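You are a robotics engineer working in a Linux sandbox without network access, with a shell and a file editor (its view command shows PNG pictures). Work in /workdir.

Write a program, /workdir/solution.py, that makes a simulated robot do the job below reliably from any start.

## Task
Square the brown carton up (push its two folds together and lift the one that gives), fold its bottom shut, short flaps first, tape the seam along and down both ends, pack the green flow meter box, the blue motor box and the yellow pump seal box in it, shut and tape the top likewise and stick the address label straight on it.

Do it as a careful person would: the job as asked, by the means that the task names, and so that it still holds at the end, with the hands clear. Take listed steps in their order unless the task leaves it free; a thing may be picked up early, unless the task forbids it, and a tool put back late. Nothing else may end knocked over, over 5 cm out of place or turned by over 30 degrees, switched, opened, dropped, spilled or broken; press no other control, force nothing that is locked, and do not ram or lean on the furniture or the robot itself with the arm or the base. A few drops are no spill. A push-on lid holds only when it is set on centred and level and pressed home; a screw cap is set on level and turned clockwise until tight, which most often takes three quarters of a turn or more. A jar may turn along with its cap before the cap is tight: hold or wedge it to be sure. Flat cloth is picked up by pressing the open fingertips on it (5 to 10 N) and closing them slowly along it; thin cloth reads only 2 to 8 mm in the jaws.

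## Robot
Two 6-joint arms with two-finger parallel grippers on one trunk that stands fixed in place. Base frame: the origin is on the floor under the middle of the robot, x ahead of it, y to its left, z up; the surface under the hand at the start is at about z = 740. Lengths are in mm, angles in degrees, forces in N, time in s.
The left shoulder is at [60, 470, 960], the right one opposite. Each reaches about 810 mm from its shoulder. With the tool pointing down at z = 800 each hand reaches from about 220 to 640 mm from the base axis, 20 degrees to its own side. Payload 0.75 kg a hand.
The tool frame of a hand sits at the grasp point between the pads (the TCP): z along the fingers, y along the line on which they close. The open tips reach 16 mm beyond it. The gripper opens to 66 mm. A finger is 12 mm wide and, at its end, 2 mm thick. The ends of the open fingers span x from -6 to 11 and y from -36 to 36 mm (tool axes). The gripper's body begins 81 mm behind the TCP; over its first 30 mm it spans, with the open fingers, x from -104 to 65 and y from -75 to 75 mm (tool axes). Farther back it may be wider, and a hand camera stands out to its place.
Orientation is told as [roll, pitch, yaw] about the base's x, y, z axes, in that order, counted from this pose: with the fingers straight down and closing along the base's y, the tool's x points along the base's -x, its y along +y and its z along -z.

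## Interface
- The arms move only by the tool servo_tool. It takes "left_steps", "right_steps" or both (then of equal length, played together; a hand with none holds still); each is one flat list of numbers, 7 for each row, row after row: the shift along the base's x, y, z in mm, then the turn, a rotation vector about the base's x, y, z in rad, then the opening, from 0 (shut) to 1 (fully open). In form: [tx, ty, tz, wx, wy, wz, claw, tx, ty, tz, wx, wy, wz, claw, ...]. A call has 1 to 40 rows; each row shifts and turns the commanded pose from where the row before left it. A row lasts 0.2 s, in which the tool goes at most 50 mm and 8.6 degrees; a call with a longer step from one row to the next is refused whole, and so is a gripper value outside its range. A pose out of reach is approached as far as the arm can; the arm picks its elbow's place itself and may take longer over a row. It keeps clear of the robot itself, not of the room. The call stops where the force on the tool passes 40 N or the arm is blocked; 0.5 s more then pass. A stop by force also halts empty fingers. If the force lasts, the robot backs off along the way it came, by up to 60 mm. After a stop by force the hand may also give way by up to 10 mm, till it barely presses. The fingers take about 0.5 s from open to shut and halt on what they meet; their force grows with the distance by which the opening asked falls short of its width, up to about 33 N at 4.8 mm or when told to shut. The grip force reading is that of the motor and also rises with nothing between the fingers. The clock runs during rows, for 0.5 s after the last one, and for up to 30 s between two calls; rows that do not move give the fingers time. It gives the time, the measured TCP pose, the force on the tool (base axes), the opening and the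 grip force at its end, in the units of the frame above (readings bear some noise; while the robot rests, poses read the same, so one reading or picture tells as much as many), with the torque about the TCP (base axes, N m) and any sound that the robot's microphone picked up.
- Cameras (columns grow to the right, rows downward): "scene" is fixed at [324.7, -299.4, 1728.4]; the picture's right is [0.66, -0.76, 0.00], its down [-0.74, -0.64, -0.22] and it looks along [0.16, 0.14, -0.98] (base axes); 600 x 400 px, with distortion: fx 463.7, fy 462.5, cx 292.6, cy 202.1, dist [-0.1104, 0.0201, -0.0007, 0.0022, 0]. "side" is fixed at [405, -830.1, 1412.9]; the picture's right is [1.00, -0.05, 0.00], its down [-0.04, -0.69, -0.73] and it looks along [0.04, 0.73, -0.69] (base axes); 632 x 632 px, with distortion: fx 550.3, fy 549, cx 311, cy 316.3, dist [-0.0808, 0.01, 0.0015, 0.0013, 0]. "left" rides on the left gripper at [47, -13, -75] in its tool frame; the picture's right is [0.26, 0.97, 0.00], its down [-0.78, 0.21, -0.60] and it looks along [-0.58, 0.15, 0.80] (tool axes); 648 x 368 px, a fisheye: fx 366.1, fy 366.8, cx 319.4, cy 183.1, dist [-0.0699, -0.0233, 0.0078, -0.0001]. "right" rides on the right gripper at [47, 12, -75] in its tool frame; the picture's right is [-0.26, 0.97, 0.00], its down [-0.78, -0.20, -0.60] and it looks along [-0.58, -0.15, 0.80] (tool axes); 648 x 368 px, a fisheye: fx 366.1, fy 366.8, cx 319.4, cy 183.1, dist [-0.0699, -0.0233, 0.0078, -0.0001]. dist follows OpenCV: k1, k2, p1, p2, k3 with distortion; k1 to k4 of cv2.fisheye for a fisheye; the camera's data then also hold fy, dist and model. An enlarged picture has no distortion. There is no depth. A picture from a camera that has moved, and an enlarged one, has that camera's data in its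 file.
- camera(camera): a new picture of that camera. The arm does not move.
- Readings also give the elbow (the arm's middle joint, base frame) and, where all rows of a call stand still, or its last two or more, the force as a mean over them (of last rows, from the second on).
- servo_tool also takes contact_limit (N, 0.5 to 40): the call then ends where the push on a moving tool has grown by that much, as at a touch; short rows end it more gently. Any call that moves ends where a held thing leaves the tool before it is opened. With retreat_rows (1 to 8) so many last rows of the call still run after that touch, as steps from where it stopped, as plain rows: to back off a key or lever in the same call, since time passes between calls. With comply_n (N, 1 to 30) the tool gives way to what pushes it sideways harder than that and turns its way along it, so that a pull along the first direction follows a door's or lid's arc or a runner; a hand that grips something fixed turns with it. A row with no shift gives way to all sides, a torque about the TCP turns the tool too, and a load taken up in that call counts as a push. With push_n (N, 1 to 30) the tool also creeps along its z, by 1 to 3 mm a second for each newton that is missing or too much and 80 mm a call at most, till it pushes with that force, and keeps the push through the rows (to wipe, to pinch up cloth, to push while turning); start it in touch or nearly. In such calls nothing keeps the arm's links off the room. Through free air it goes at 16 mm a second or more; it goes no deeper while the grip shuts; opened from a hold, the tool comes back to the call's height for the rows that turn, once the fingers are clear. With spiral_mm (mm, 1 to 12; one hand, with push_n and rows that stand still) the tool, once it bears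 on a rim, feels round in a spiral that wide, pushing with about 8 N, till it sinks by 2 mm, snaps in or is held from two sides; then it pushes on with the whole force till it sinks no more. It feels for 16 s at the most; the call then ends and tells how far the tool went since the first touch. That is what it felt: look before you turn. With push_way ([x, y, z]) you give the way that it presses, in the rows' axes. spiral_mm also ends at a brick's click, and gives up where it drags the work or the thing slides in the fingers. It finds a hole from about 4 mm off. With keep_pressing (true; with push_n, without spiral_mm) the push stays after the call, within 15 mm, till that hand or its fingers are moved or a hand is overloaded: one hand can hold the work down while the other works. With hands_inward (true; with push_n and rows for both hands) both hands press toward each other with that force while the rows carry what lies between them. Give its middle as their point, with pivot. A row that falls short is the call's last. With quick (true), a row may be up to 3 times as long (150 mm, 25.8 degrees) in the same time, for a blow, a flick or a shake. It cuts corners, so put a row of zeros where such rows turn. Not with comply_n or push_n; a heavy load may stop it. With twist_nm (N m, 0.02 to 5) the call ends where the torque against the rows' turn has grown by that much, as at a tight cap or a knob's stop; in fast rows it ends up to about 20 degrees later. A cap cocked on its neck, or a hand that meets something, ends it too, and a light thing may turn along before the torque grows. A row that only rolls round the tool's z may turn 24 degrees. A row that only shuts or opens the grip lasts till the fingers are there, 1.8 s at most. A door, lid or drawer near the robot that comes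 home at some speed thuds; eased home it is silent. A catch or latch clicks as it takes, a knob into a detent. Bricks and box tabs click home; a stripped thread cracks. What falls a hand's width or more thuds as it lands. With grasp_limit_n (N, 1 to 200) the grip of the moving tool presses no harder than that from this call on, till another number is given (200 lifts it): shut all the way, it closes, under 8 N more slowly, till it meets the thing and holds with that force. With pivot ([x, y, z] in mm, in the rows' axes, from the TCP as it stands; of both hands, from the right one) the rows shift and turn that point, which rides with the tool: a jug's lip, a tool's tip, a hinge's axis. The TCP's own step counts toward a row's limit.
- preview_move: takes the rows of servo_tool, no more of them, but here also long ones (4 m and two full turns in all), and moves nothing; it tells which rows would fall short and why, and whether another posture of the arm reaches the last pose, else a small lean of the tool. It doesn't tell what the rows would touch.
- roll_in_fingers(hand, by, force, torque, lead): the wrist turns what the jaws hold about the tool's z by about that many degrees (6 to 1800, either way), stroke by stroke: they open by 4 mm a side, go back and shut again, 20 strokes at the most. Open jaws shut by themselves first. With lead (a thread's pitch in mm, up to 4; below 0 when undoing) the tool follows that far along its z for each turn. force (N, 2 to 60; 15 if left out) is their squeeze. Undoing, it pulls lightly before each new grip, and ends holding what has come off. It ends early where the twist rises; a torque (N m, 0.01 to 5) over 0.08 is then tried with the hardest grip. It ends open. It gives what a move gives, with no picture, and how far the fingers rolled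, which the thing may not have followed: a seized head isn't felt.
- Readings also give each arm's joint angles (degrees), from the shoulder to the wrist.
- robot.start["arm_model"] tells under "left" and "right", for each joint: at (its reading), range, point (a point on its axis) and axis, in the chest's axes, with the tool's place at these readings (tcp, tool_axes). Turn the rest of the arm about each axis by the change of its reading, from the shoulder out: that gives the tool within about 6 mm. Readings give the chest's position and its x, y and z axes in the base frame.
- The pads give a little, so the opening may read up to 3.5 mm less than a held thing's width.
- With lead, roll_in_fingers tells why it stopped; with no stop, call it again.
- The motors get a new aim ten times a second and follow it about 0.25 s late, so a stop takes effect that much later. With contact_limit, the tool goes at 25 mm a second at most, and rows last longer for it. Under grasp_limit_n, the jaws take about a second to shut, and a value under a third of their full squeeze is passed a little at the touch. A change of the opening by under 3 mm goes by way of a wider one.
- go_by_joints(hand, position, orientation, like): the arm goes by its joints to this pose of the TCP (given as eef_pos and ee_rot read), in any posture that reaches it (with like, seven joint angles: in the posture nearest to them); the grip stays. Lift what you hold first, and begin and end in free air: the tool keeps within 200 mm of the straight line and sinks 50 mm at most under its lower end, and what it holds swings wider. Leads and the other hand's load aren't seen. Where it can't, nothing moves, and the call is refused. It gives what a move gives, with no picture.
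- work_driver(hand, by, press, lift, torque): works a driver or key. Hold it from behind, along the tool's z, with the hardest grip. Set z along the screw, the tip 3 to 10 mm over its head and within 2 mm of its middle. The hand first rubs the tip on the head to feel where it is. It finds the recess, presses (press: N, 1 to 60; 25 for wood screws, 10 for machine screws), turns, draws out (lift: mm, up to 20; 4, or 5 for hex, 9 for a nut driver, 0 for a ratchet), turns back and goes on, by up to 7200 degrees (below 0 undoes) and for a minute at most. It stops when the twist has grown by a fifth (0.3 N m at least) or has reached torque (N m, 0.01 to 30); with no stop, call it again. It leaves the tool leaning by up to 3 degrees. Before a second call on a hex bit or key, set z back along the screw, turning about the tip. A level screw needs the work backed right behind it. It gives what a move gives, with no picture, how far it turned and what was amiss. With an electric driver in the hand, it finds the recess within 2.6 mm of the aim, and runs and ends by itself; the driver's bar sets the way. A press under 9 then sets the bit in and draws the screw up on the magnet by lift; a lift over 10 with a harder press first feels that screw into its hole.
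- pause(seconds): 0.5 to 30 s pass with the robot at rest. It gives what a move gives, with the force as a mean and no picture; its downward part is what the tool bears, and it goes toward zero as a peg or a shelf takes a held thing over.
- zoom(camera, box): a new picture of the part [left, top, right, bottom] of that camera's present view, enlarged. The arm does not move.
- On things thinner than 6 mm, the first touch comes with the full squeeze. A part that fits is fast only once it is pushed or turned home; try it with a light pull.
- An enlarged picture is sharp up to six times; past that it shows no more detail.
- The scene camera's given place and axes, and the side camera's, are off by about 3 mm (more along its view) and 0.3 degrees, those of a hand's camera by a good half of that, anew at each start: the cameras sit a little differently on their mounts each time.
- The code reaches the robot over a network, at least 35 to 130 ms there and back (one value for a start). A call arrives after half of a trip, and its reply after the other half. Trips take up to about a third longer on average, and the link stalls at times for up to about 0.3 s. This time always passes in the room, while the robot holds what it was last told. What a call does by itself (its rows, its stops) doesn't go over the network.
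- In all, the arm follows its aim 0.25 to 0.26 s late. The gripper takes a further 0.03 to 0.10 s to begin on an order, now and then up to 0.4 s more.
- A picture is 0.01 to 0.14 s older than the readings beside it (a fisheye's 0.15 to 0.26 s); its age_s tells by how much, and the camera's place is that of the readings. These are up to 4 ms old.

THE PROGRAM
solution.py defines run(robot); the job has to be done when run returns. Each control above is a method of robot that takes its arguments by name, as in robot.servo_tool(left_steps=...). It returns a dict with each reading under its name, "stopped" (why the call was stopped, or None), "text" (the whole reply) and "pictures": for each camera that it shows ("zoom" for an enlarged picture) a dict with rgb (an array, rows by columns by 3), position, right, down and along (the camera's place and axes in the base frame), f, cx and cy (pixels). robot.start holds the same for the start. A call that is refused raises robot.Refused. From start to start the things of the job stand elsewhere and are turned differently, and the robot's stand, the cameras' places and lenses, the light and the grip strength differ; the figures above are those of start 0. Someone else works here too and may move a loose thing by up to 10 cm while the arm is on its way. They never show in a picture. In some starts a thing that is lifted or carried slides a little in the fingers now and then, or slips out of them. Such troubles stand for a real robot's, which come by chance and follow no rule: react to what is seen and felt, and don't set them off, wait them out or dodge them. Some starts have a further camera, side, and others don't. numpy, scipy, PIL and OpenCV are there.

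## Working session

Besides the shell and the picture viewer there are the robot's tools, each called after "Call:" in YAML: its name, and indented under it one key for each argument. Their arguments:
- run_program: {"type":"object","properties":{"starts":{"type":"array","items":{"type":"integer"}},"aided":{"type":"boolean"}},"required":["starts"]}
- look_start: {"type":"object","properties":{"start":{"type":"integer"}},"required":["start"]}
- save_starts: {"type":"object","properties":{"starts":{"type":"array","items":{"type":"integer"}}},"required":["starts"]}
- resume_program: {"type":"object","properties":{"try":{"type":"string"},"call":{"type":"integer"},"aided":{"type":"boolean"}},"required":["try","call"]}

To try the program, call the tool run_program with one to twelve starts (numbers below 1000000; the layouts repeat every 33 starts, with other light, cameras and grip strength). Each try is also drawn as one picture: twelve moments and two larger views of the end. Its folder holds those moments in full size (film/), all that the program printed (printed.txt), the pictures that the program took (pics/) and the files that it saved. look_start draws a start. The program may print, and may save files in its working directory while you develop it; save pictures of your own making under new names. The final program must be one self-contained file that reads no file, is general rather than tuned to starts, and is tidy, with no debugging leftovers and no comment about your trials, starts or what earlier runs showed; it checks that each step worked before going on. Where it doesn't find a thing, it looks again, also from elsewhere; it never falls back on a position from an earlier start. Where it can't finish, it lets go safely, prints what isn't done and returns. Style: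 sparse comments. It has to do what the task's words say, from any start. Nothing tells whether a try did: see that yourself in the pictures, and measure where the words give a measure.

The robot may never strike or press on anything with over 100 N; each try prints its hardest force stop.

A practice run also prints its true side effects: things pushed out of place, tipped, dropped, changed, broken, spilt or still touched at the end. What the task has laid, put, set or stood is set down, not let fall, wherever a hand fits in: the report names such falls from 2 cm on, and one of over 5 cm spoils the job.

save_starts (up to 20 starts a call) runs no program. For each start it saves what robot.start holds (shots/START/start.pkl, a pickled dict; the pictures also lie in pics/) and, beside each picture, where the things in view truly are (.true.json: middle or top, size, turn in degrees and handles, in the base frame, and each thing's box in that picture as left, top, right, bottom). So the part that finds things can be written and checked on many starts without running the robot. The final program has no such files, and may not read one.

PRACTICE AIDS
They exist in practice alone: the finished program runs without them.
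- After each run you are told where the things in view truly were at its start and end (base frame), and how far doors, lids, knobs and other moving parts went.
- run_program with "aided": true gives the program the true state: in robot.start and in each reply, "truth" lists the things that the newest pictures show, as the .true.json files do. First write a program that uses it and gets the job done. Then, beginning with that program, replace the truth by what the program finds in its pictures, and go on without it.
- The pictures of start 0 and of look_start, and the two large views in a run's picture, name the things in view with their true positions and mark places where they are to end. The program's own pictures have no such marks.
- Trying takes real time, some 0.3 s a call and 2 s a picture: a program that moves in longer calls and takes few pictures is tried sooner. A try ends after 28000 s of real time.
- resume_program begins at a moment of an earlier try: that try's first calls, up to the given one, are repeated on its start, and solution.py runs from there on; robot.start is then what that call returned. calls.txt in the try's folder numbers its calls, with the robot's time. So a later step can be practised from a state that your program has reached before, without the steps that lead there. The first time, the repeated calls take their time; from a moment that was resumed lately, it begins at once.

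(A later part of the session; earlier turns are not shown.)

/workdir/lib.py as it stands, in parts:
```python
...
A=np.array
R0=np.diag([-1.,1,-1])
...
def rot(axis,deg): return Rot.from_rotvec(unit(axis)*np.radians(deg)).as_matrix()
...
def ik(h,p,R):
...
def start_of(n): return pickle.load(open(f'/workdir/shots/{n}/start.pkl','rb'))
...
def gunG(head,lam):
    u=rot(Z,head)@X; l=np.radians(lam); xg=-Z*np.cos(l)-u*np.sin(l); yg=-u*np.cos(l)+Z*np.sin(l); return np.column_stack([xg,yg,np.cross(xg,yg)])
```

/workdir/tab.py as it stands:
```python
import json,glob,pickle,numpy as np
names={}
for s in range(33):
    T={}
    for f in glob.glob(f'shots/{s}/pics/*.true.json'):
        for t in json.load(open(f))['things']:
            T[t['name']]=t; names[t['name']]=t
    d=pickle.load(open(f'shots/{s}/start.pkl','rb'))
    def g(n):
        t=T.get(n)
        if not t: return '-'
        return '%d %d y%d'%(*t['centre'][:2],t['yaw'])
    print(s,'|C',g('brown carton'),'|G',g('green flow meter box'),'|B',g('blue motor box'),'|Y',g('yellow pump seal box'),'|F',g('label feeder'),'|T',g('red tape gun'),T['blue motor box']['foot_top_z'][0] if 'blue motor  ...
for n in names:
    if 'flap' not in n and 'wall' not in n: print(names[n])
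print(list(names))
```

View /workdir/v/s.png

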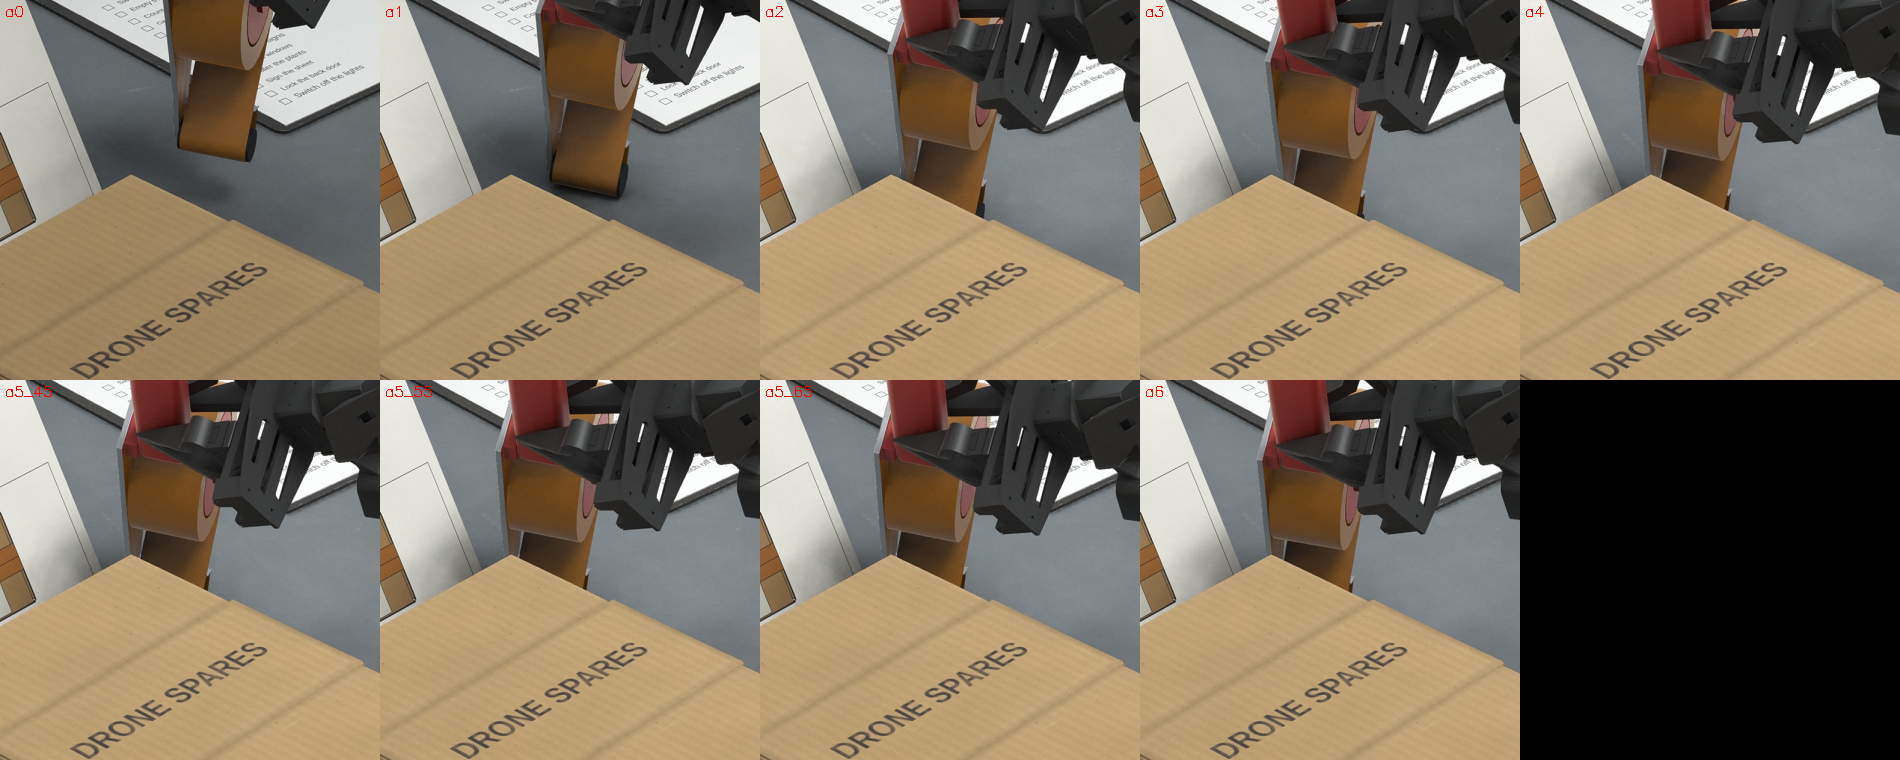

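```bash
cd /workdir && ls && cat lib.py
```

```text
__pycache__
exp_overbend.py
exp_pop.py
lib.py
pics
runs
sh.py
shots
solution.py
st
start0
tab.py
v
import numpy as np, cv2, json, pickle, os, time
from scipy.spatial.transform import Rotation as Rot
A=np.array
R0=np.diag([-1.,1,-1])
def unit(v): v=A(v,float); return v/np.linalg.norm(v)
def rot(axis,deg): return Rot.from_rotvec(unit(axis)*np.radians(deg)).as_matrix()
X,Y,Z=np.eye(3)
def rpy2R(r): return Rot.from_euler('xyz',r,degrees=True).as_matrix()@R0
def R2rpy(R): return Rot.from_matrix(R@R0.T).as_euler('xyz',degrees=True)
def rv(R): return Rot.from_matrix(R).as_rotvec()
def frame(z,y):
    z=unit(z); y=unit(A(y,float)-z*np.dot(y,z)); return np.column_stack([np.cross(y,z),y,z])
def down(yaw=0,tilt=0,roll=0):
    "tool down, leaning by tilt so that the tip points toward heading yaw; roll about the tool's own axis (as seen from above)"
    return rot(Z,yaw)@rot(Y,-tilt)@rot(Z,roll)@R0
SH={'left':A([60.,470,960]),'right':A([60.,-470,960])}
L1,OFF,L2,L3=305.9,11.31,300.,199.7
def ik(h,p,R):
    "list of (q0,q1,q3,q4,q5,q6), right-handed about z-up waist"
    w=A(p)-L3*R[:,2]-SH[h]
    a=np.degrees(np.arctan2(w[1],w[0])); r=np.hypot(w[0],w[1]); d=np.linalg.norm(w)
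    if d>L1+L2-.5: return []
    el=np.degrees(np.arctan2(r,w[2]))
    b=np.degrees(np.arccos(np.clip((L1*L1+d*d-L2*L2)/(2*L1*d),-1,1))); c=np.degrees(np.arccos(np.clip((L2*L2+d*d-L1*L1)/(2*L2*d),-1,1)))
    q1=el-b-OFF; fa=el+c; q3=fa-q1
    F=rot(Z,a)@rot(Y,fa)
    e=Rot.from_matrix(F.T@R).as_euler('ZYZ',degrees=True)
    s=1 if h=='right' else -1
    w180=lambda x:(x+180)%360-180
    return [A([s*a,q1,q3,s*e[0],e[1],s*e[2]]),A([s*a,q1,q3,s*w180(e[0]+180),-e[1],s*w180(e[2]+180)])]
def fk(h,q):
    s=1 if h=='right' else -1
    B=rot(Z,s*q[0]); e=SH[h]+B@rot(Y,q[1]+OFF)@Z*L1
    F=B@rot(Y,q[1]+q[2]); w=e+F@Z*L2
    R=F@rot(Z,s*q[3])@rot(Y,q[4])@rot(Z,s*q[5])
    return w+R@Z*L3,R,e,w
class Counter:
    def __init__(s,r): s.r=r; s.n=0
    def __getattr__(s,k):
        if k in('Refused','start'): return getattr(s.r,k)
        def f(**kw):
            s.n+=1; return getattr(s.r,k)(**kw)
        return f
def key(L): return A([L['t'],*L['left_eef_pos'],*L['right_eef_pos']])
class Bot:
    def mark(s,name=''):
        s.last=s.r.pause(seconds=.5)
        pickle.dump((s.cmd,s.grip,s.cams,s.m,s.r.n),open('/workdir/st/'+'_'.join('%.1f'%x for x in key(s.last))+'.pkl','wb')); print('MARK',name,s.r.n,'t',s.last['t'])
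    def __init__(s,robot):
        s.r=Counter(robot); s.last=robot.start; s.cams=robot.start['pictures']; s.m={}
        if s.last['t']>0:
            import glob
            best=None
            for f in glob.glob('/workdir/st/*.pkl'):
                k=A([float(x) for x in os.path.basename(f)[:-4].split('_')]); e=np.abs(k-key(s.last)).sum()
                if best is None or e<best[0]: best=(e,f)
            if best[0]>.01: print('state mismatch',best[0])
            s.cmd,s.grip,s.cams,s.m,s.r.n=pickle.load(open(best[1],'rb')); return
        s.cmd={h:s.pose(h) for h in SH}
        s.grip={h:(1. if s.last[h+'_width']>64 else 0.) for h in SH}
    def pose(s,h): return A(s.last[h+'_eef_pos'],float),rpy2R(s.last[h+'_ee_rot'])
    def q(s,h): return np.delete(A(s.last[h+'_joint angles']),2)
    def show(s,h,tag='',q=False):
        L=s.last; p,R=s.pose(h); c=s.cmd[h]
        I=lambda v:' '.join('%.0f'%x for x in v)
        print(f"{tag} {h[0]} p {I(p)} e {I(p-c[0])} r {I(np.degrees(rv(R@c[1].T)))} F {I(L[h+'_force'])} w{L[h+'_width']:.0f}"+(f" q {I(s.q(h))}" if q else ''))
    def rows(s,h,way,n_list):
        p,R=s.cmd[h]; g=s.grip[h]; out=[]
        for (p1,R1,g1),n in zip(way,n_list):
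            dp=(A(p1,float)-p)/n; dw=rv(R1@R.T)/n
            out+=[[*dp,*dw,g1]]*n; p,R=A(p1,float),R1
        return out
    def path(s,ways,v=150,w=35,**kw):
        "ways: {hand:[(p,R,g),...]} of equal length; None keeps"
        W={}
        for h,way in ways.items():
            p,R=s.cmd[h]; g=s.grip[h]; W[h]=[]
            for e in way:
                e=tuple(e)+(None,)*(3-len(e))
                p=p if e[0] is None else A(e[0],float); R=R if e[1] is None else e[1]; g=g if e[2] is None else e[2]
                W[h].append((p,R,g))
        N=[]
        for i in range(len(next(iter(W.values())))):
            n=1
            for h in W:
                a=W[h][i-1] if i else s.cmd[h]; b=W[h][i]
                n=max(n,np.linalg.norm(b[0]-a[0])/(v*.2),np.degrees(np.linalg.norm(rv(b[1]@a[1].T)))/(w*.2))
            N.append(int(np.ceil(n-1e-6)))
        rows={h:s.rows(h,W[h],N) for h in W}
        for k in range(0,sum(N),40):
            s.last=s.r.servo_tool(**{h+'_steps':[float(x) for r in rows[h][k:k+40] for x in r] for h in W},**kw)
            if s.last['stopped']:
                import re
                m=re.search(r'row (\d+)',s.last['stopped']); i=min(k+int(m.group(1))-1 if m else k,sum(N)-1)
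                if 'as much as was asked' not in s.last['stopped']: print('STOP',s.last['stopped'])
                for h in W:
                    p,R=s.cmd[h]
                    for r in rows[h][:i]: p=p+r[:3]; R=Rot.from_rotvec(r[3:6]).as_matrix()@R
                    d=A(rows[h][i][:3]); s.grip[h]=rows[h][i][6]
                    if "row's line" in s.last['stopped'] and d@d>0: s.cmd[h]=(p+d*((s.pose(h)[0]-p)@d)/(d@d),R)
                    else: s.cmd[h]=s.pose(h)
                return False
        for h in W: s.cmd[h]=W[h][-1][:2]; s.grip[h]=W[h][-1][2]
        return True
    def go(s,h,p=None,R=None,g=None,**kw): return s.path({h:[(p,R,g)]},**kw)
    def by(s,h,d,**kw): return s.go(h,s.cmd[h][0]+A(d,float),**kw)
    def cam(s,c,name=None):
        r=s.r.camera(camera=c); s.pic_reply=r; P=r['pictures'][c]
        if name: save(P,name)
        return P
    def zoom(s,c,box,name=None):
        r=s.r.zoom(camera=c,box=[int(b) for b in box]); s.pic_reply=r; P=r['pictures']['zoom']
        if name: save(P,name)
        return P
    def zoom_at(s,c,p,rad,name=None):
        C=s.cams[c]; u=project(C,A([p],float))[0]; k=rad*C['f']/np.linalg.norm(A(p)-C['position']); H,W=C['rgb'].shape[:2]
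        return s.zoom(c,[max(0,u[0]-k*W/H),max(0,u[1]-k),min(W,u[0]+k*W/H),min(H,u[1]+k)],name)
def save(P,name):
    cv2.imwrite(name+'.png',P['rgb'][:,:,::-1]); pickle.dump(P,open(name+'.pkl','wb'))
def camR(C): return A([C['right'],C['down'],C['along']],float)
def project(C,P):
    q=(A(P,float)-C['position'])@camR(C).T
    x,y=q[...,0]/q[...,2],q[...,1]/q[...,2]; m=C.get('model')
    if m=='fisheye':
        r=np.hypot(q[...,0],q[...,1])+1e-9; t=np.arctan2(r,q[...,2]); k=C['dist']; t2=t*t
        td=t*(1+t2*(k[0]+t2*(k[1]+t2*(k[2]+t2*k[3])))); x,y=q[...,0]/r*td,q[...,1]/r*td
    elif m=='radial':
        k1,k2,p1,p2,k3=C['dist']; r2=x*x+y*y; d=1+r2*(k1+r2*(k2+r2*k3))
        x,y=x*d+2*p1*x*y+p2*(r2+2*x*x),y*d+p1*(r2+2*y*y)+2*p2*x*y
    return np.stack([C['cx']+C['f']*x,C['cy']+C.get('fy',C['f'])*y],-1)
def rays(C,uv):
    uv=A(uv,float).reshape(-1,1,2); K=A([[C['f'],0,C['cx']],[0,C.get('fy',C['f']),C['cy']],[0,0,1.]]); m=C.get('model')
    if m=='fisheye': n=cv2.fisheye.undistortPoints(uv,K,A(C['dist'],float))
    else: n=cv2.undistortPoints(uv,K,A(C['dist'],float) if m else None)
    n=n.reshape(-1,2); d=np.c_[n,np.ones(len(n))]@camR(C); return d/np.linalg.norm(d,axis=1)[:,None]
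def onz(C,uv,z):
    d=rays(C,uv); return C['position']+d*((z-C['position'][2])/d[:,2])[:,None]
def start_of(n): return pickle.load(open(f'/workdir/shots/{n}/start.pkl','rb'))
def sheet(files,out,cols=3,w=640,h=None):
    ims=[]
    for f in files:
        i=cv2.imread(f) if isinstance(f,str) else f
        s=w/i.shape[1] if h is None else min(w/i.shape[1],h/i.shape[0]); i=cv2.resize(i,None,fx=s,fy=s,interpolation=cv2.INTER_AREA)
        if isinstance(f,str): cv2.putText(i,os.path.basename(f)[:-4],(4,16),0,.5,(0,0,255),1)
        ims.append(i)
    rows=[]
    for k in range(0,len(ims),cols):
        r=ims[k:k+cols]; H=max(i.shape[0] for i in r); o=np.zeros((H,w*cols,3),np.uint8)
        for j,i in enumerate(r): o[:i.shape[0],j*w:j*w+min(w,i.shape[1])]=i[:,:w]
        rows.append(o)
    cv2.imwrite(out,np.vstack(rows))
np.set_printoptions(suppress=True,precision=2,linewidth=200)
def ortho(C,o,ex,ey,xr,yr,s=1.,grid=0):
    "picture of the plane o+x*ex+y*ey; x to the right, y up"
    xs=np.arange(xr[0],xr[1],1/s); ys=np.arange(yr[1],yr[0],-1/s)
    P=A(o,float)+xs[None,:,None]*A(ex,float)+ys[:,None,None]*A(ey,float)
    u=project(C,P).astype(np.float32); im=cv2.remap(C['rgb'],u[...,0],u[...,1],cv2.INTER_LINEAR)[:,:,::-1].copy()
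    if grid:
        for x in range(int(np.ceil(xr[0]/grid))*grid,int(xr[1]),grid):
            cv2.putText(im,str(x),(int((x-xr[0])*s)+2,10),0,.35,(255,255,0),1)
            for y in range(int(np.ceil(yr[0]/grid))*grid,int(yr[1]),grid):
                cv2.circle(im,(int((x-xr[0])*s),int((yr[1]-y)*s)),1,(255,255,0),-1)
                cv2.putText(im,str(y),(0,int((yr[1]-y)*s)+3),0,.35,(255,255,0),1)
    return im
def load(f): return pickle.load(open(f,'rb'))
def truth(r): return {t['name'].replace('brown carton ','').replace('brown carton','C'):t for t in r.get('truth',[])}
def tshow(r,tag=''):
    T=truth(r); o=[]
    if 'C' in T: c=T['C']; o.append(f"C{[int(x) for x in c['centre']]} y{c['yaw']:.0f} t{c['tilt']}")
    for k in sorted(T):
        if "now" in T[k] and (abs(T[k]["now"])>1 and k not in("back wall",) or k=="left wall"): o.append(''.join(w[0] for w in k.split())+f"={T[k]['now']:.0f}")
    print('   T',tag,' '.join(o))
def gun_pose(r):
    t=truth(r).get('red tape gun')
    return None if t is None else (A(t['centre']),t['yaw'],t['tilt'],A(t['handles'][0]))
LIM=A([[-175,-104,2,-175,-105,-175],[175,70,178,175,126,175.]])
def trace(h,poses,q=None,step=20,astep=5):
    "joint path through poses (nearest branch); None where out of reach"
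    out=[]
    for (p0,Ra),(p1,Rb) in zip(poses[:-1],poses[1:]):
        w=rv(Rb@Ra.T); n=int(max(1,np.linalg.norm(A(p1)-p0)/step,np.degrees(np.linalg.norm(w))/astep))
        for t in np.linspace(0,1,n+1):
            S=ik(h,A(p0)+(A(p1)-p0)*t,Rot.from_rotvec(w*t).as_matrix()@Ra)
            if not S: return None
            if q is not None:
                for s in S: s[[3,5]]+=360*np.round((q[[3,5]]-s[[3,5]])/360)
                S.sort(key=lambda s:np.abs(s-q).sum())
            q=S[0]; out.append(q)
    return A(out)
def gunG(head,lam):
    u=rot(Z,head)@X; l=np.radians(lam); xg=-Z*np.cos(l)-u*np.sin(l); yg=-u*np.cos(l)+Z*np.sin(l); return np.column_stack([xg,yg,np.cross(xg,yg)])
```

```bash
cd /workdir && cat solution.py && echo ------- && cat exp_overbend.py && echo ------ && cat sh.py && python3 tab.py
```

```text
import sys; sys.path.insert(0,'/workdir')
from lib import *
def run(robot):
    b=Bot(robot); h='right'; Rt,pt=b.m['Rt'],b.m['pt']
    def at(roller,head,lam): G=gunG(head,lam); return A(roller)+G@(pt-[141.5,-50.5,0]),G@Rt
    def chk(tag,pic=None):
        if pic: b.zoom_at('side',[590,-470,780],130,pic)
        g=gun_pose(b.pic_reply if pic else b.last); p,R=b.pose(h); b.show(h,tag)
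        if g: print('   centre in tool',((g[0]-p)@R).round(),'handle',((g[3]-p)@R).round(), [k for k in truth(b.pic_reply) if 'tape' in k])
    H=115; u=rot(Z,H)@X; s=A([620,-530,752.])
    b.path({h:[at([560,-480,960],H,30),at(s+Z*45,H,30)]},v=100); chk('above','a0')
    b.by(h,[0,0,-60],contact_limit=5,v=25); chk('touch'); print(b.last['text'][-200:])
    dz=(b.cmd[h][0]-at(s,H,30)[0])[2]; print(dz); s[2]+=dz-6
    b.go(h,*at(s,H,30)); chk('press','a1')
    b.go(h,*at(s+u*50,H,30),v=40); chk('drag')
    b.go(h,*at(s+u*100,H,30),v=40); chk('drag','a2')
    b.mark('a')
    b.go(h,*at(s+u*130+Z*30,H,30),v=40); chk('lift','a3')
    b.go(h,*at(s+u*140,H,30),v=40); chk('down','a4')
    b.mark('b')
    for lam in (45,55,65):
        b.go(h,*at(s+u*140,H,lam),v=40); chk(lam,'a5_%d'%lam); print([k for k in b.last if 'left' not in k and 'right' not in k and 'chest' not in k], b.last.get('sound'))
    b.go(h,*at(s+u*170+Z*50,H,65),v=40); chk('off','a6')
-------
import sys; sys.path.insert(0,'/workdir')
from lib import *
def run(robot):
    b=Bot(robot); b.cam('side')
    def geo():
        T=truth(b.last if 'truth' in b.last else b.pic_reply); c=A(T['C']['centre']); c[2]=740; yaw=T['C']['yaw']
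        return c,rot(Z,yaw)@X,yaw,T['left wall']['now']
    b.last=b.r.pause(seconds=.5)
    c,u,yaw,th=geo(); c=c-u*8
    def RH(t): return rot(Z,yaw+90)@rot(X,t)@R0
    def hook(th,t,below,sq):
        a=np.radians(th); R=RH(t); return c+u*(105+160*np.cos(a)-sq)+Z*(4+160*np.sin(a)-below)-16*R[:,2]+33*R[:,1],R
    b.by('right',u*10+Z*70)
    p,R=hook(th,16,0,-33); b.path({'right':[(p+Z*40,R,1),(p-Z*15,)],'left':[(None,down(yaw,42)),(None,)]})
    for th,t,below,sq in ((th,16,12,6),(40,16,12,6),(60,16,14,6),(75,16,20,6),(85,16,26,6)):
        b.go('right',*hook(th,t,below,sq),v=50); b.show('right',th); tshow(b.last)
    b.cam('side','a01')
    b.mark('a')
    b.by('left',[0,40,60]); b.by('left',[0,80,100]); tshow(b.last)
    for th in (100,115,130):
        b.go('right',*hook(th,16,28,6),v=40); b.show('right'); tshow(b.last)
    b.cam('side','a02')
    b.mark('b')
    for th,below in ((115,24),(100,20),(90,14),(80,10),(70,10)):
        b.go('right',*hook(th,15,below,0),v=40); tshow(b.last)
    b.by('right',[0,0,60]); tshow(b.last)
    b.cam('side','a03')
    b.mark('c')
------
#!/usr/bin/env python3
"sh.py [run] pattern [cols] [w]: contact sheet of a run's saved pictures -> v/s.png"
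import sys,glob,os
from lib import sheet
a=sys.argv[1:]
runs=sorted(glob.glob('/workdir/runs/*'))
run=runs[-1]
if a[0].isdigit(): run=[r for r in runs if os.path.basename(r).startswith(a[0].zfill(3))][0]; a=a[1:]
fs=[f for p in a[0].split(',') for f in sorted(glob.glob(run+'/'+p+'.png'))]
cols=int(a[1]) if len(a)>1 else 3; w=int(a[2]) if len(a)>2 else 500
sheet(fs,'/workdir/v/s.png',cols,w,w); print(run,len(fs))
0 |C 444 -203 y-72 |G 384 -13 y19 |B 574 -26 y-4 |Y 324 103 y104 |F 566 113 y-97 |T - 740.0 1
1 |C 402 -171 y-79 |G 396 104 y21 |B 530 -28 y134 |Y 386 12 y-7 |F 585 96 y-104 |T 415 -589 y13 740.0 1
2 |C 437 -243 y-11 |G 439 201 y-140 |B 463 -39 y143 |Y 316 -53 y-109 |F 599 123 y-72 |T - 740.0 1
3 |C 455 -151 y-90 |G 321 191 y165 |B 414 177 y81 |Y 555 5 y-178 |F 551 160 y-90 |T - 740.0 1
4 |C 456 -287 y-15 |G 508 71 y48 |B 325 -64 y-100 |Y 478 -76 y104 |F - |T - 740.0 1
5 |C 380 -180 y-90 |G 337 102 y-162 |B 365 189 y-115 |Y 535 -29 y-147 |F 501 110 y-90 |T 399 -616 y10 740.0 1
6 |C 480 -130 y-90 |G 340 173 y74 |B 580 19 y104 |Y 415 55 y104 |F 601 160 y-90 |T - 740.0 1
7 |C 436 -91 y-94 |G 415 381 y-19 |B 327 108 y116 |Y 454 123 y158 |F 591 279 y-70 |T - 740.0 1
8 |C - |G 316 23 y63 |B 381 128 y26 |Y 478 30 y-9 |F 529 159 y-105 |T - 740.0 1
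9 |C 480 -195 y-57 |G 349 56 y-45 |B 308 -64 y152 |Y 331 191 y12 |F 567 113 y-66 |T - 740.0 1
10 |C 490 -147 y-118 |G 374 102 y-159 |B 404 195 y21 |Y 513 39 y66 |F 576 174 y-105 |T - 740.0 1
11 |C 390 -139 y-92 |G 351 129 y-3 |B 428 18 y27 |Y 437 229 y64 |F 591 165 y-115 |T - 740.0 1
12 |C 420 -49 y-69 |G 399 323 y-173 |B 318 185 y26 |Y 613 98 y-163 |F 625 235 y-73 |T - 740.0 1
13 |C 440 -105 y-63 |G 478 271 y38 |B 335 105 y118 |Y 474 127 y-67 |F - |T - 740.0 1
14 |C 412 -243 y-103 |G 513 12 y-108 |B 300 191 y94 |Y 389 -31 y-178 |F 636 -32 y-94 |T - 740.0 1
15 |C 363 -131 y-57 |G 354 85 y124 |B 422 251 y169 |Y 480 46 y-27 |F - |T - 740.0 1
16 |C 501 -217 y-101 |G 382 229 y31 |B 415 3 y-127 |Y 579 0 y169 |F - |T 464 -561 y12 740.0 1
17 |C - |G 545 35 y-25 |B 398 41 y-32 |Y 352 162 y123 |F 521 188 y-124 |T - 740.0 1
18 |C 415 -244 y-11 |G 300 142 y100 |B 345 -1 y77 |Y 574 -47 y-103 |F 506 143 y-112 |T - 740.0 1
19 |C 383 -273 y-79 |G 441 19 y75 |B 298 -30 y-116 |Y 539 -86 y55 |F 571 48 y-88 |T 464 -634 y4 740.0 1
20 |C 442 -60 y-100 |G 382 138 y157 |B 358 354 y-173 |Y 541 172 y107 |F - |T - 740.0 1
21 |C 430 -253 y-91 |G 434 37 y101 |B 407 -85 y-107 |Y 347 156 y25 |F 551 60 y-90 |T 449 -666 y10 740.0 1
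22 |C 418 -206 y-100 |G 411 22 y73 |B 305 -1 y-160 |Y 542 -51 y175 |F 575 97 y-76 |T - 740.0 1
23 |C 393 -111 y-83 |G 318 151 y-5 |B 423 85 y-162 |Y 320 236 y99 |F 556 123 y-110 |T - 740.0 1
24 |C 380 -180 y-90 |G 257 166 y-153 |B 294 71 y-159 |Y 395 -20 y-178 |F 501 110 y-90 |T - 740.0 1
25 |C 376 -157 y-77 |G 379 141 y-65 |B 563 34 y-119 |Y 354 21 y100 |F 565 180 y-74 |T - 740.0 1
26 |C 430 -230 y-90 |G 353 140 y-15 |B 436 23 y88 |Y 551 -66 y142 |F 551 60 y-90 |T - 740.0 1
27 |C 480 -80 y-90 |G 431 215 y76 |B 554 81 y123 |Y 335 253 y-42 |F 601 210 y-90 |T - 740.0 1
28 |C 424 -253 y-86 |G 329 229 y-111 |B 482 251 y46 |Y 381 -27 y68 |F 621 82 y-70 |T - 740.0 1
29 |C - |G 426 156 y1 |B 285 38 y-84 |Y 425 -5 y64 |F 551 110 y-90 |T 449 -616 y10 740.0 1
30 |C 355 -148 y-71 |G 335 170 y-22 |B 521 -41 y164 |Y 401 66 y147 |F 607 128 y-50 |T - 740.0 1
31 |C 445 -141 y-84 |G 311 266 y-154 |B 448 182 y10 |Y 467 49 y-78 |F - |T - 740.0 1
32 |C 493 -133 y-94 |G 468 182 y-173 |B 317 164 y177 |Y 475 89 y172 |F 601 160 y-90 |T - 740.0 1
{'name': 'brown carton', 'centre': [493.0, -133.0, 742.0], 'size': [210.0, 101.0, 4.0], 'yaw': -94.0, 'tilt': 0, 'foot_top_z': [740.0, 743.0]}
{'name': 'green flow meter box', 'centre': [468.0, 182.0, 759.0], 'size': [95.0, 48.0, 38.0], 'yaw': -173.0, 'tilt': 0, 'foot_top_z': [740.0, 778.0], 'box': [293, 94, 358, 196]}
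{'name': 'brown carton inside', 'top': [448.0, -130.0, 823.0], 'size': [198.0, 148.0], 'yaw': -94.0}
{'name': 'blue motor box', 'centre': [317.0, 164.0, 760.0], 'size': [50.0, 50.0, 40.0], 'yaw': 177.0, 'tilt': 0, 'foot_top_z': [740.0, 780.0], 'box': [313, -37, 397, 39]}
{'name': 'yellow pump seal box', 'centre': [475.0, 89.0, 754.0], 'size': [75.0, 52.0, 28.0], 'yaw': 172.0, 'tilt': 0, 'foot_top_z': [740.0, 768.0], 'box': [196, 85, 269, 175]}
{'name': 'address label', 'centre': [568.0, 160.0, 815.0], 'size': [76.0, 100.0, 0.0], 'yaw': -90.0, 'tilt': 0, 'foot_top_z': [814.0, 816.0], 'box': [236, 209, 328, 285]}
{'name': 'label feeder', 'centre': [601.0, 160.0, 777.0], 'size': [120.0, 118.0, 75.0], 'yaw': -90.0, 'tilt': 0, 'foot_top_z': [740.0, 815.0], 'box': [215, 186, 339, 304]}
{'name': 'red tape gun', 'centre': [449.0, -616.0, 769.0], 'size': [307.0, 125.0, 58.0], 'yaw': 10.0, 'tilt': 0, 'foot_top_z': [740.0, 798.0], 'handles': [[360.0, -649.0, 769.0]], 'box': [-44, 71, -17, 114]}
{'name': 'torn diaphragm', 'centre': [420.0, 810.0, 748.0], 'size': [50.0, 50.0, 17.0], 'yaw': -90.0, 'tilt': 0, 'foot_top_z': [740.0, 757.0], 'box': [454, 68, 496, 112]}
{'name': 'carton leaflet', 'centre': [829.0, -260.0, 873.0], 'size': [420.0, 193.0, 265.0], 'yaw': -90.0, 'tilt': 0, 'foot_top_z': [740.0, 1005.0], 'box': [16, 214, 225, 422]}
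['brown carton', 'green flow meter box', 'brown carton inside', 'blue motor box', 'yellow pump seal box', 'address label', 'label feeder', 'brown carton left bottom flap', 'brown carton front bottom flap', 'brown carton left wall', 'brown carton left top flap', 'brown carton back bottom flap', 'brown carton front top flap', 'brown carton back wall', 'brown carton right bottom flap', 'brown carton right wall', 'brown carton back top flap', 'red tape gun', 'torn diaphragm', 'brown carton right top flap', 'carton leaflet']
```

View /workdir/start0/pics/000_side.png

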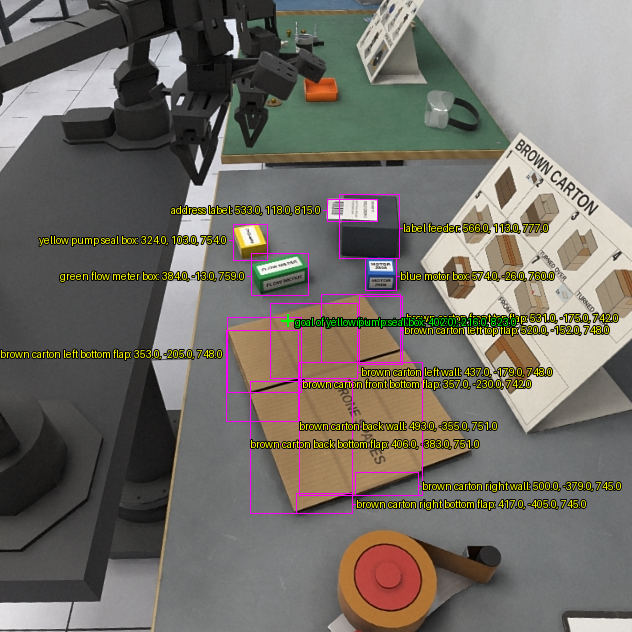

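```bash
cd /workdir && ls runs && ls runs/015_start5 runs/015_start5/* | head -60 && cat runs/015_start5/printed.txt && tail -20 runs/015_start5/calls.txt
```

```text
003_start0
004_start0
005_start21
006_start5
007_start5
008_start5
009_start5
010_start5
011_start5
012_start5
013_start5
014_start5
015_start5
runs/015_start5/a0.pkl
runs/015_start5/a0.png
runs/015_start5/a1.pkl
runs/015_start5/a1.png
runs/015_start5/a2.pkl
runs/015_start5/a2.png
runs/015_start5/a3.pkl
runs/015_start5/a3.png
runs/015_start5/a4.pkl
runs/015_start5/a4.png
runs/015_start5/a5_45.pkl
runs/015_start5/a5_45.png
runs/015_start5/a5_55.pkl
runs/015_start5/a5_55.png
runs/015_start5/a5_65.pkl
runs/015_start5/a5_65.png
runs/015_start5/a6.pkl
runs/015_start5/a6.png
runs/015_start5/calls.txt
runs/015_start5/film.png
runs/015_start5/printed.txt
runs/015_start5/solution.py

runs/015_start5:
a0.pkl
a0.png
a1.pkl
a1.png
a2.pkl
a2.png
a3.pkl
a3.png
a4.pkl
a4.png
a5_45.pkl
a5_45.png
a5_55.pkl
a5_55.png
a5_65.pkl
a5_65.png
a6.pkl
a6.png
calls.txt
film
film.png
pics
printed.txt
solution.py

runs/015_start5/film:
00_55s.png
01_61s.png
02_67s.png
03_72s.png
04_81s.png
05_86s.png
06_86s.png
07_92s.png
08_98s.png
09_103s.png
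state mismatch 1.0000000000001492
above r p 591 -465 976 e -1 1 -8 r -1 2 -1 F 1 0 3 w22
   centre in tool [-50.  26.  36.] handle [ 27.   9. -18.] ['red tape gun']
touch r p 594 -464 938 e 2 3 0 r -2 0 -0 F 1 0 -4 w22
   centre in tool [-51.  29.  35.] handle [ 26.  11. -17.] ['red tape gun']
0, 1.0, -0.0001], [0.0, 0.0001, 1.0]]
stopped in row 12 (right hand): the force on the tool changed by as much as was asked; the commanded pose now lies on the row's line, as far along as the tool got
-1.4239918436421704
press r p 595 -465 938 e 2 1 6 r -1 0 -1 F -1 -1 4 w22
   centre in tool [-50.  29.  36.] handle [ 26.  10. -18.] ['red tape gun']
drag r p 577 -423 937 e 6 -2 6 r -2 -0 -1 F 8 -1 1 w22
   centre in tool [-52.  28.  35.] handle [ 26.  10. -18.] ['red tape gun']
drag r p 571 -411 938 e 21 -35 6 r -2 -0 -0 F 8 -2 0 w22
   centre in tool [-52.  29.  35.] handle [ 25.  11. -17.] ['red tape gun']
MARK a 68 t 100.2
lift r p 565 -402 939 e 27 -53 -22 r -1 1 0 F 11 1 -7 w22
   centre in tool [-51.  29.  36.] handle [ 26.  10. -17.] ['red tape gun']
down r p 565 -396 937 e 32 -56 5 r -1 -1 1 F 1 0 8 w22
   centre in tool [-52.  29.  35.] handle [ 26.  11. -17.] ['red tape gun']
MARK b 73 t 104.3
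45 r p 564 -394 936 e 50 -96 29 r 12 5 2 F 0 -2 7 w22
   centre in tool [-52.  29.  34.] handle [ 26.  10. -17.] ['red tape gun']
['stopped', 'text', 't', 'truth', 'pictures'] None
55 r p 564 -392 935 e 61 -118 50 r 20 9 3 F 1 1 9 w22
   centre in tool [-52.  29.  35.] handle [ 25.  10. -17.] ['red tape gun']
['stopped', 'text', 't', 'truth', 'pictures'] None
65 r p 564 -391 934 e 70 -137 76 r 29 13 3 F 2 -1 9 w22
   centre in tool [-52.  30.  34.] handle [ 25.  11. -17.] ['red tape gun']
['stopped', 'text', 't', 'truth', 'pictures'] None
off r p 556 -385 935 e 75 -158 27 r 29 15 3 F 9 2 -3 w22
   centre in tool [-52.  30.  35.] handle [ 26.  11. -17.] ['red tape gun']
62 94.8 s servo_tool
63 95.6 s servo_tool
64 95.7 s zoom
65 97.8 s servo_tool
66 99.0 s servo_tool
67 99.1 s zoom
68 100.2 s pause
69 101.5 s servo_tool
70 101.6 s zoom
71 103.0 s servo_tool
72 103.2 s zoom
73 104.3 s pause
74 105.3 s servo_tool
75 105.4 s zoom
76 106.2 s servo_tool
77 106.4 s zoom
78 107.2 s servo_tool
79 107.3 s zoom
80 108.8 s servo_tool
81 108.9 s zoom
```

```bash
cd /workdir && cat > /tmp/a.py <<'E'
from lib import *
import glob
Rt=rot(Y,-30)@R0; pt=A([-55,-17,-2.])
def at(roller,head,lam): G=gunG(head,lam); return A(roller)+G@(pt-[141.5,-50.5,0]),G@Rt
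H=115; u=rot(Z,H)@X; s=A([620,-530,752.])
for k in (0,25,50,75,100,140):
    print(k,ik('right',*at(s+u*k,H,30)))
print(start_of(5)['arm_model']['right'])
E
PYTHONPATH=. python3 /tmp/a.py; head -70 runs/015_start5/calls.txt | tail -30
```

```text
41 61.0 s camera
42 62.5 s servo_tool
43 63.7 s servo_tool
44 65.3 s pause
45 65.4 s camera
46 65.5 s camera
47 66.7 s pause
48 69.9 s servo_tool
49 70.0 s camera
50 70.1 s camera
51 71.2 s pause
52 72.4 s pause
53 81.2 s servo_tool
54 83.7 s servo_tool
55 83.8 s camera
56 83.9 s camera
57 84.0 s camera
58 85.2 s pause
59 86.3 s pause
60 91.6 s servo_tool
61 91.7 s zoom
62 94.8 s servo_tool
63 95.6 s servo_tool
64 95.7 s zoom
65 97.8 s servo_tool
66 99.0 s servo_tool
67 99.1 s zoom
68 100.2 s pause
69 101.5 s servo_tool
70 101.6 s zoomTraceback (most recent call last):
  File "/tmp/a.py", line 1, in <module>
    from lib import *
  File "/workdir/lib.py", line 1, in <module>
    import numpy as np, cv2, json, pickle, os, time
ModuleNotFoundError: No module named 'cv2'
```

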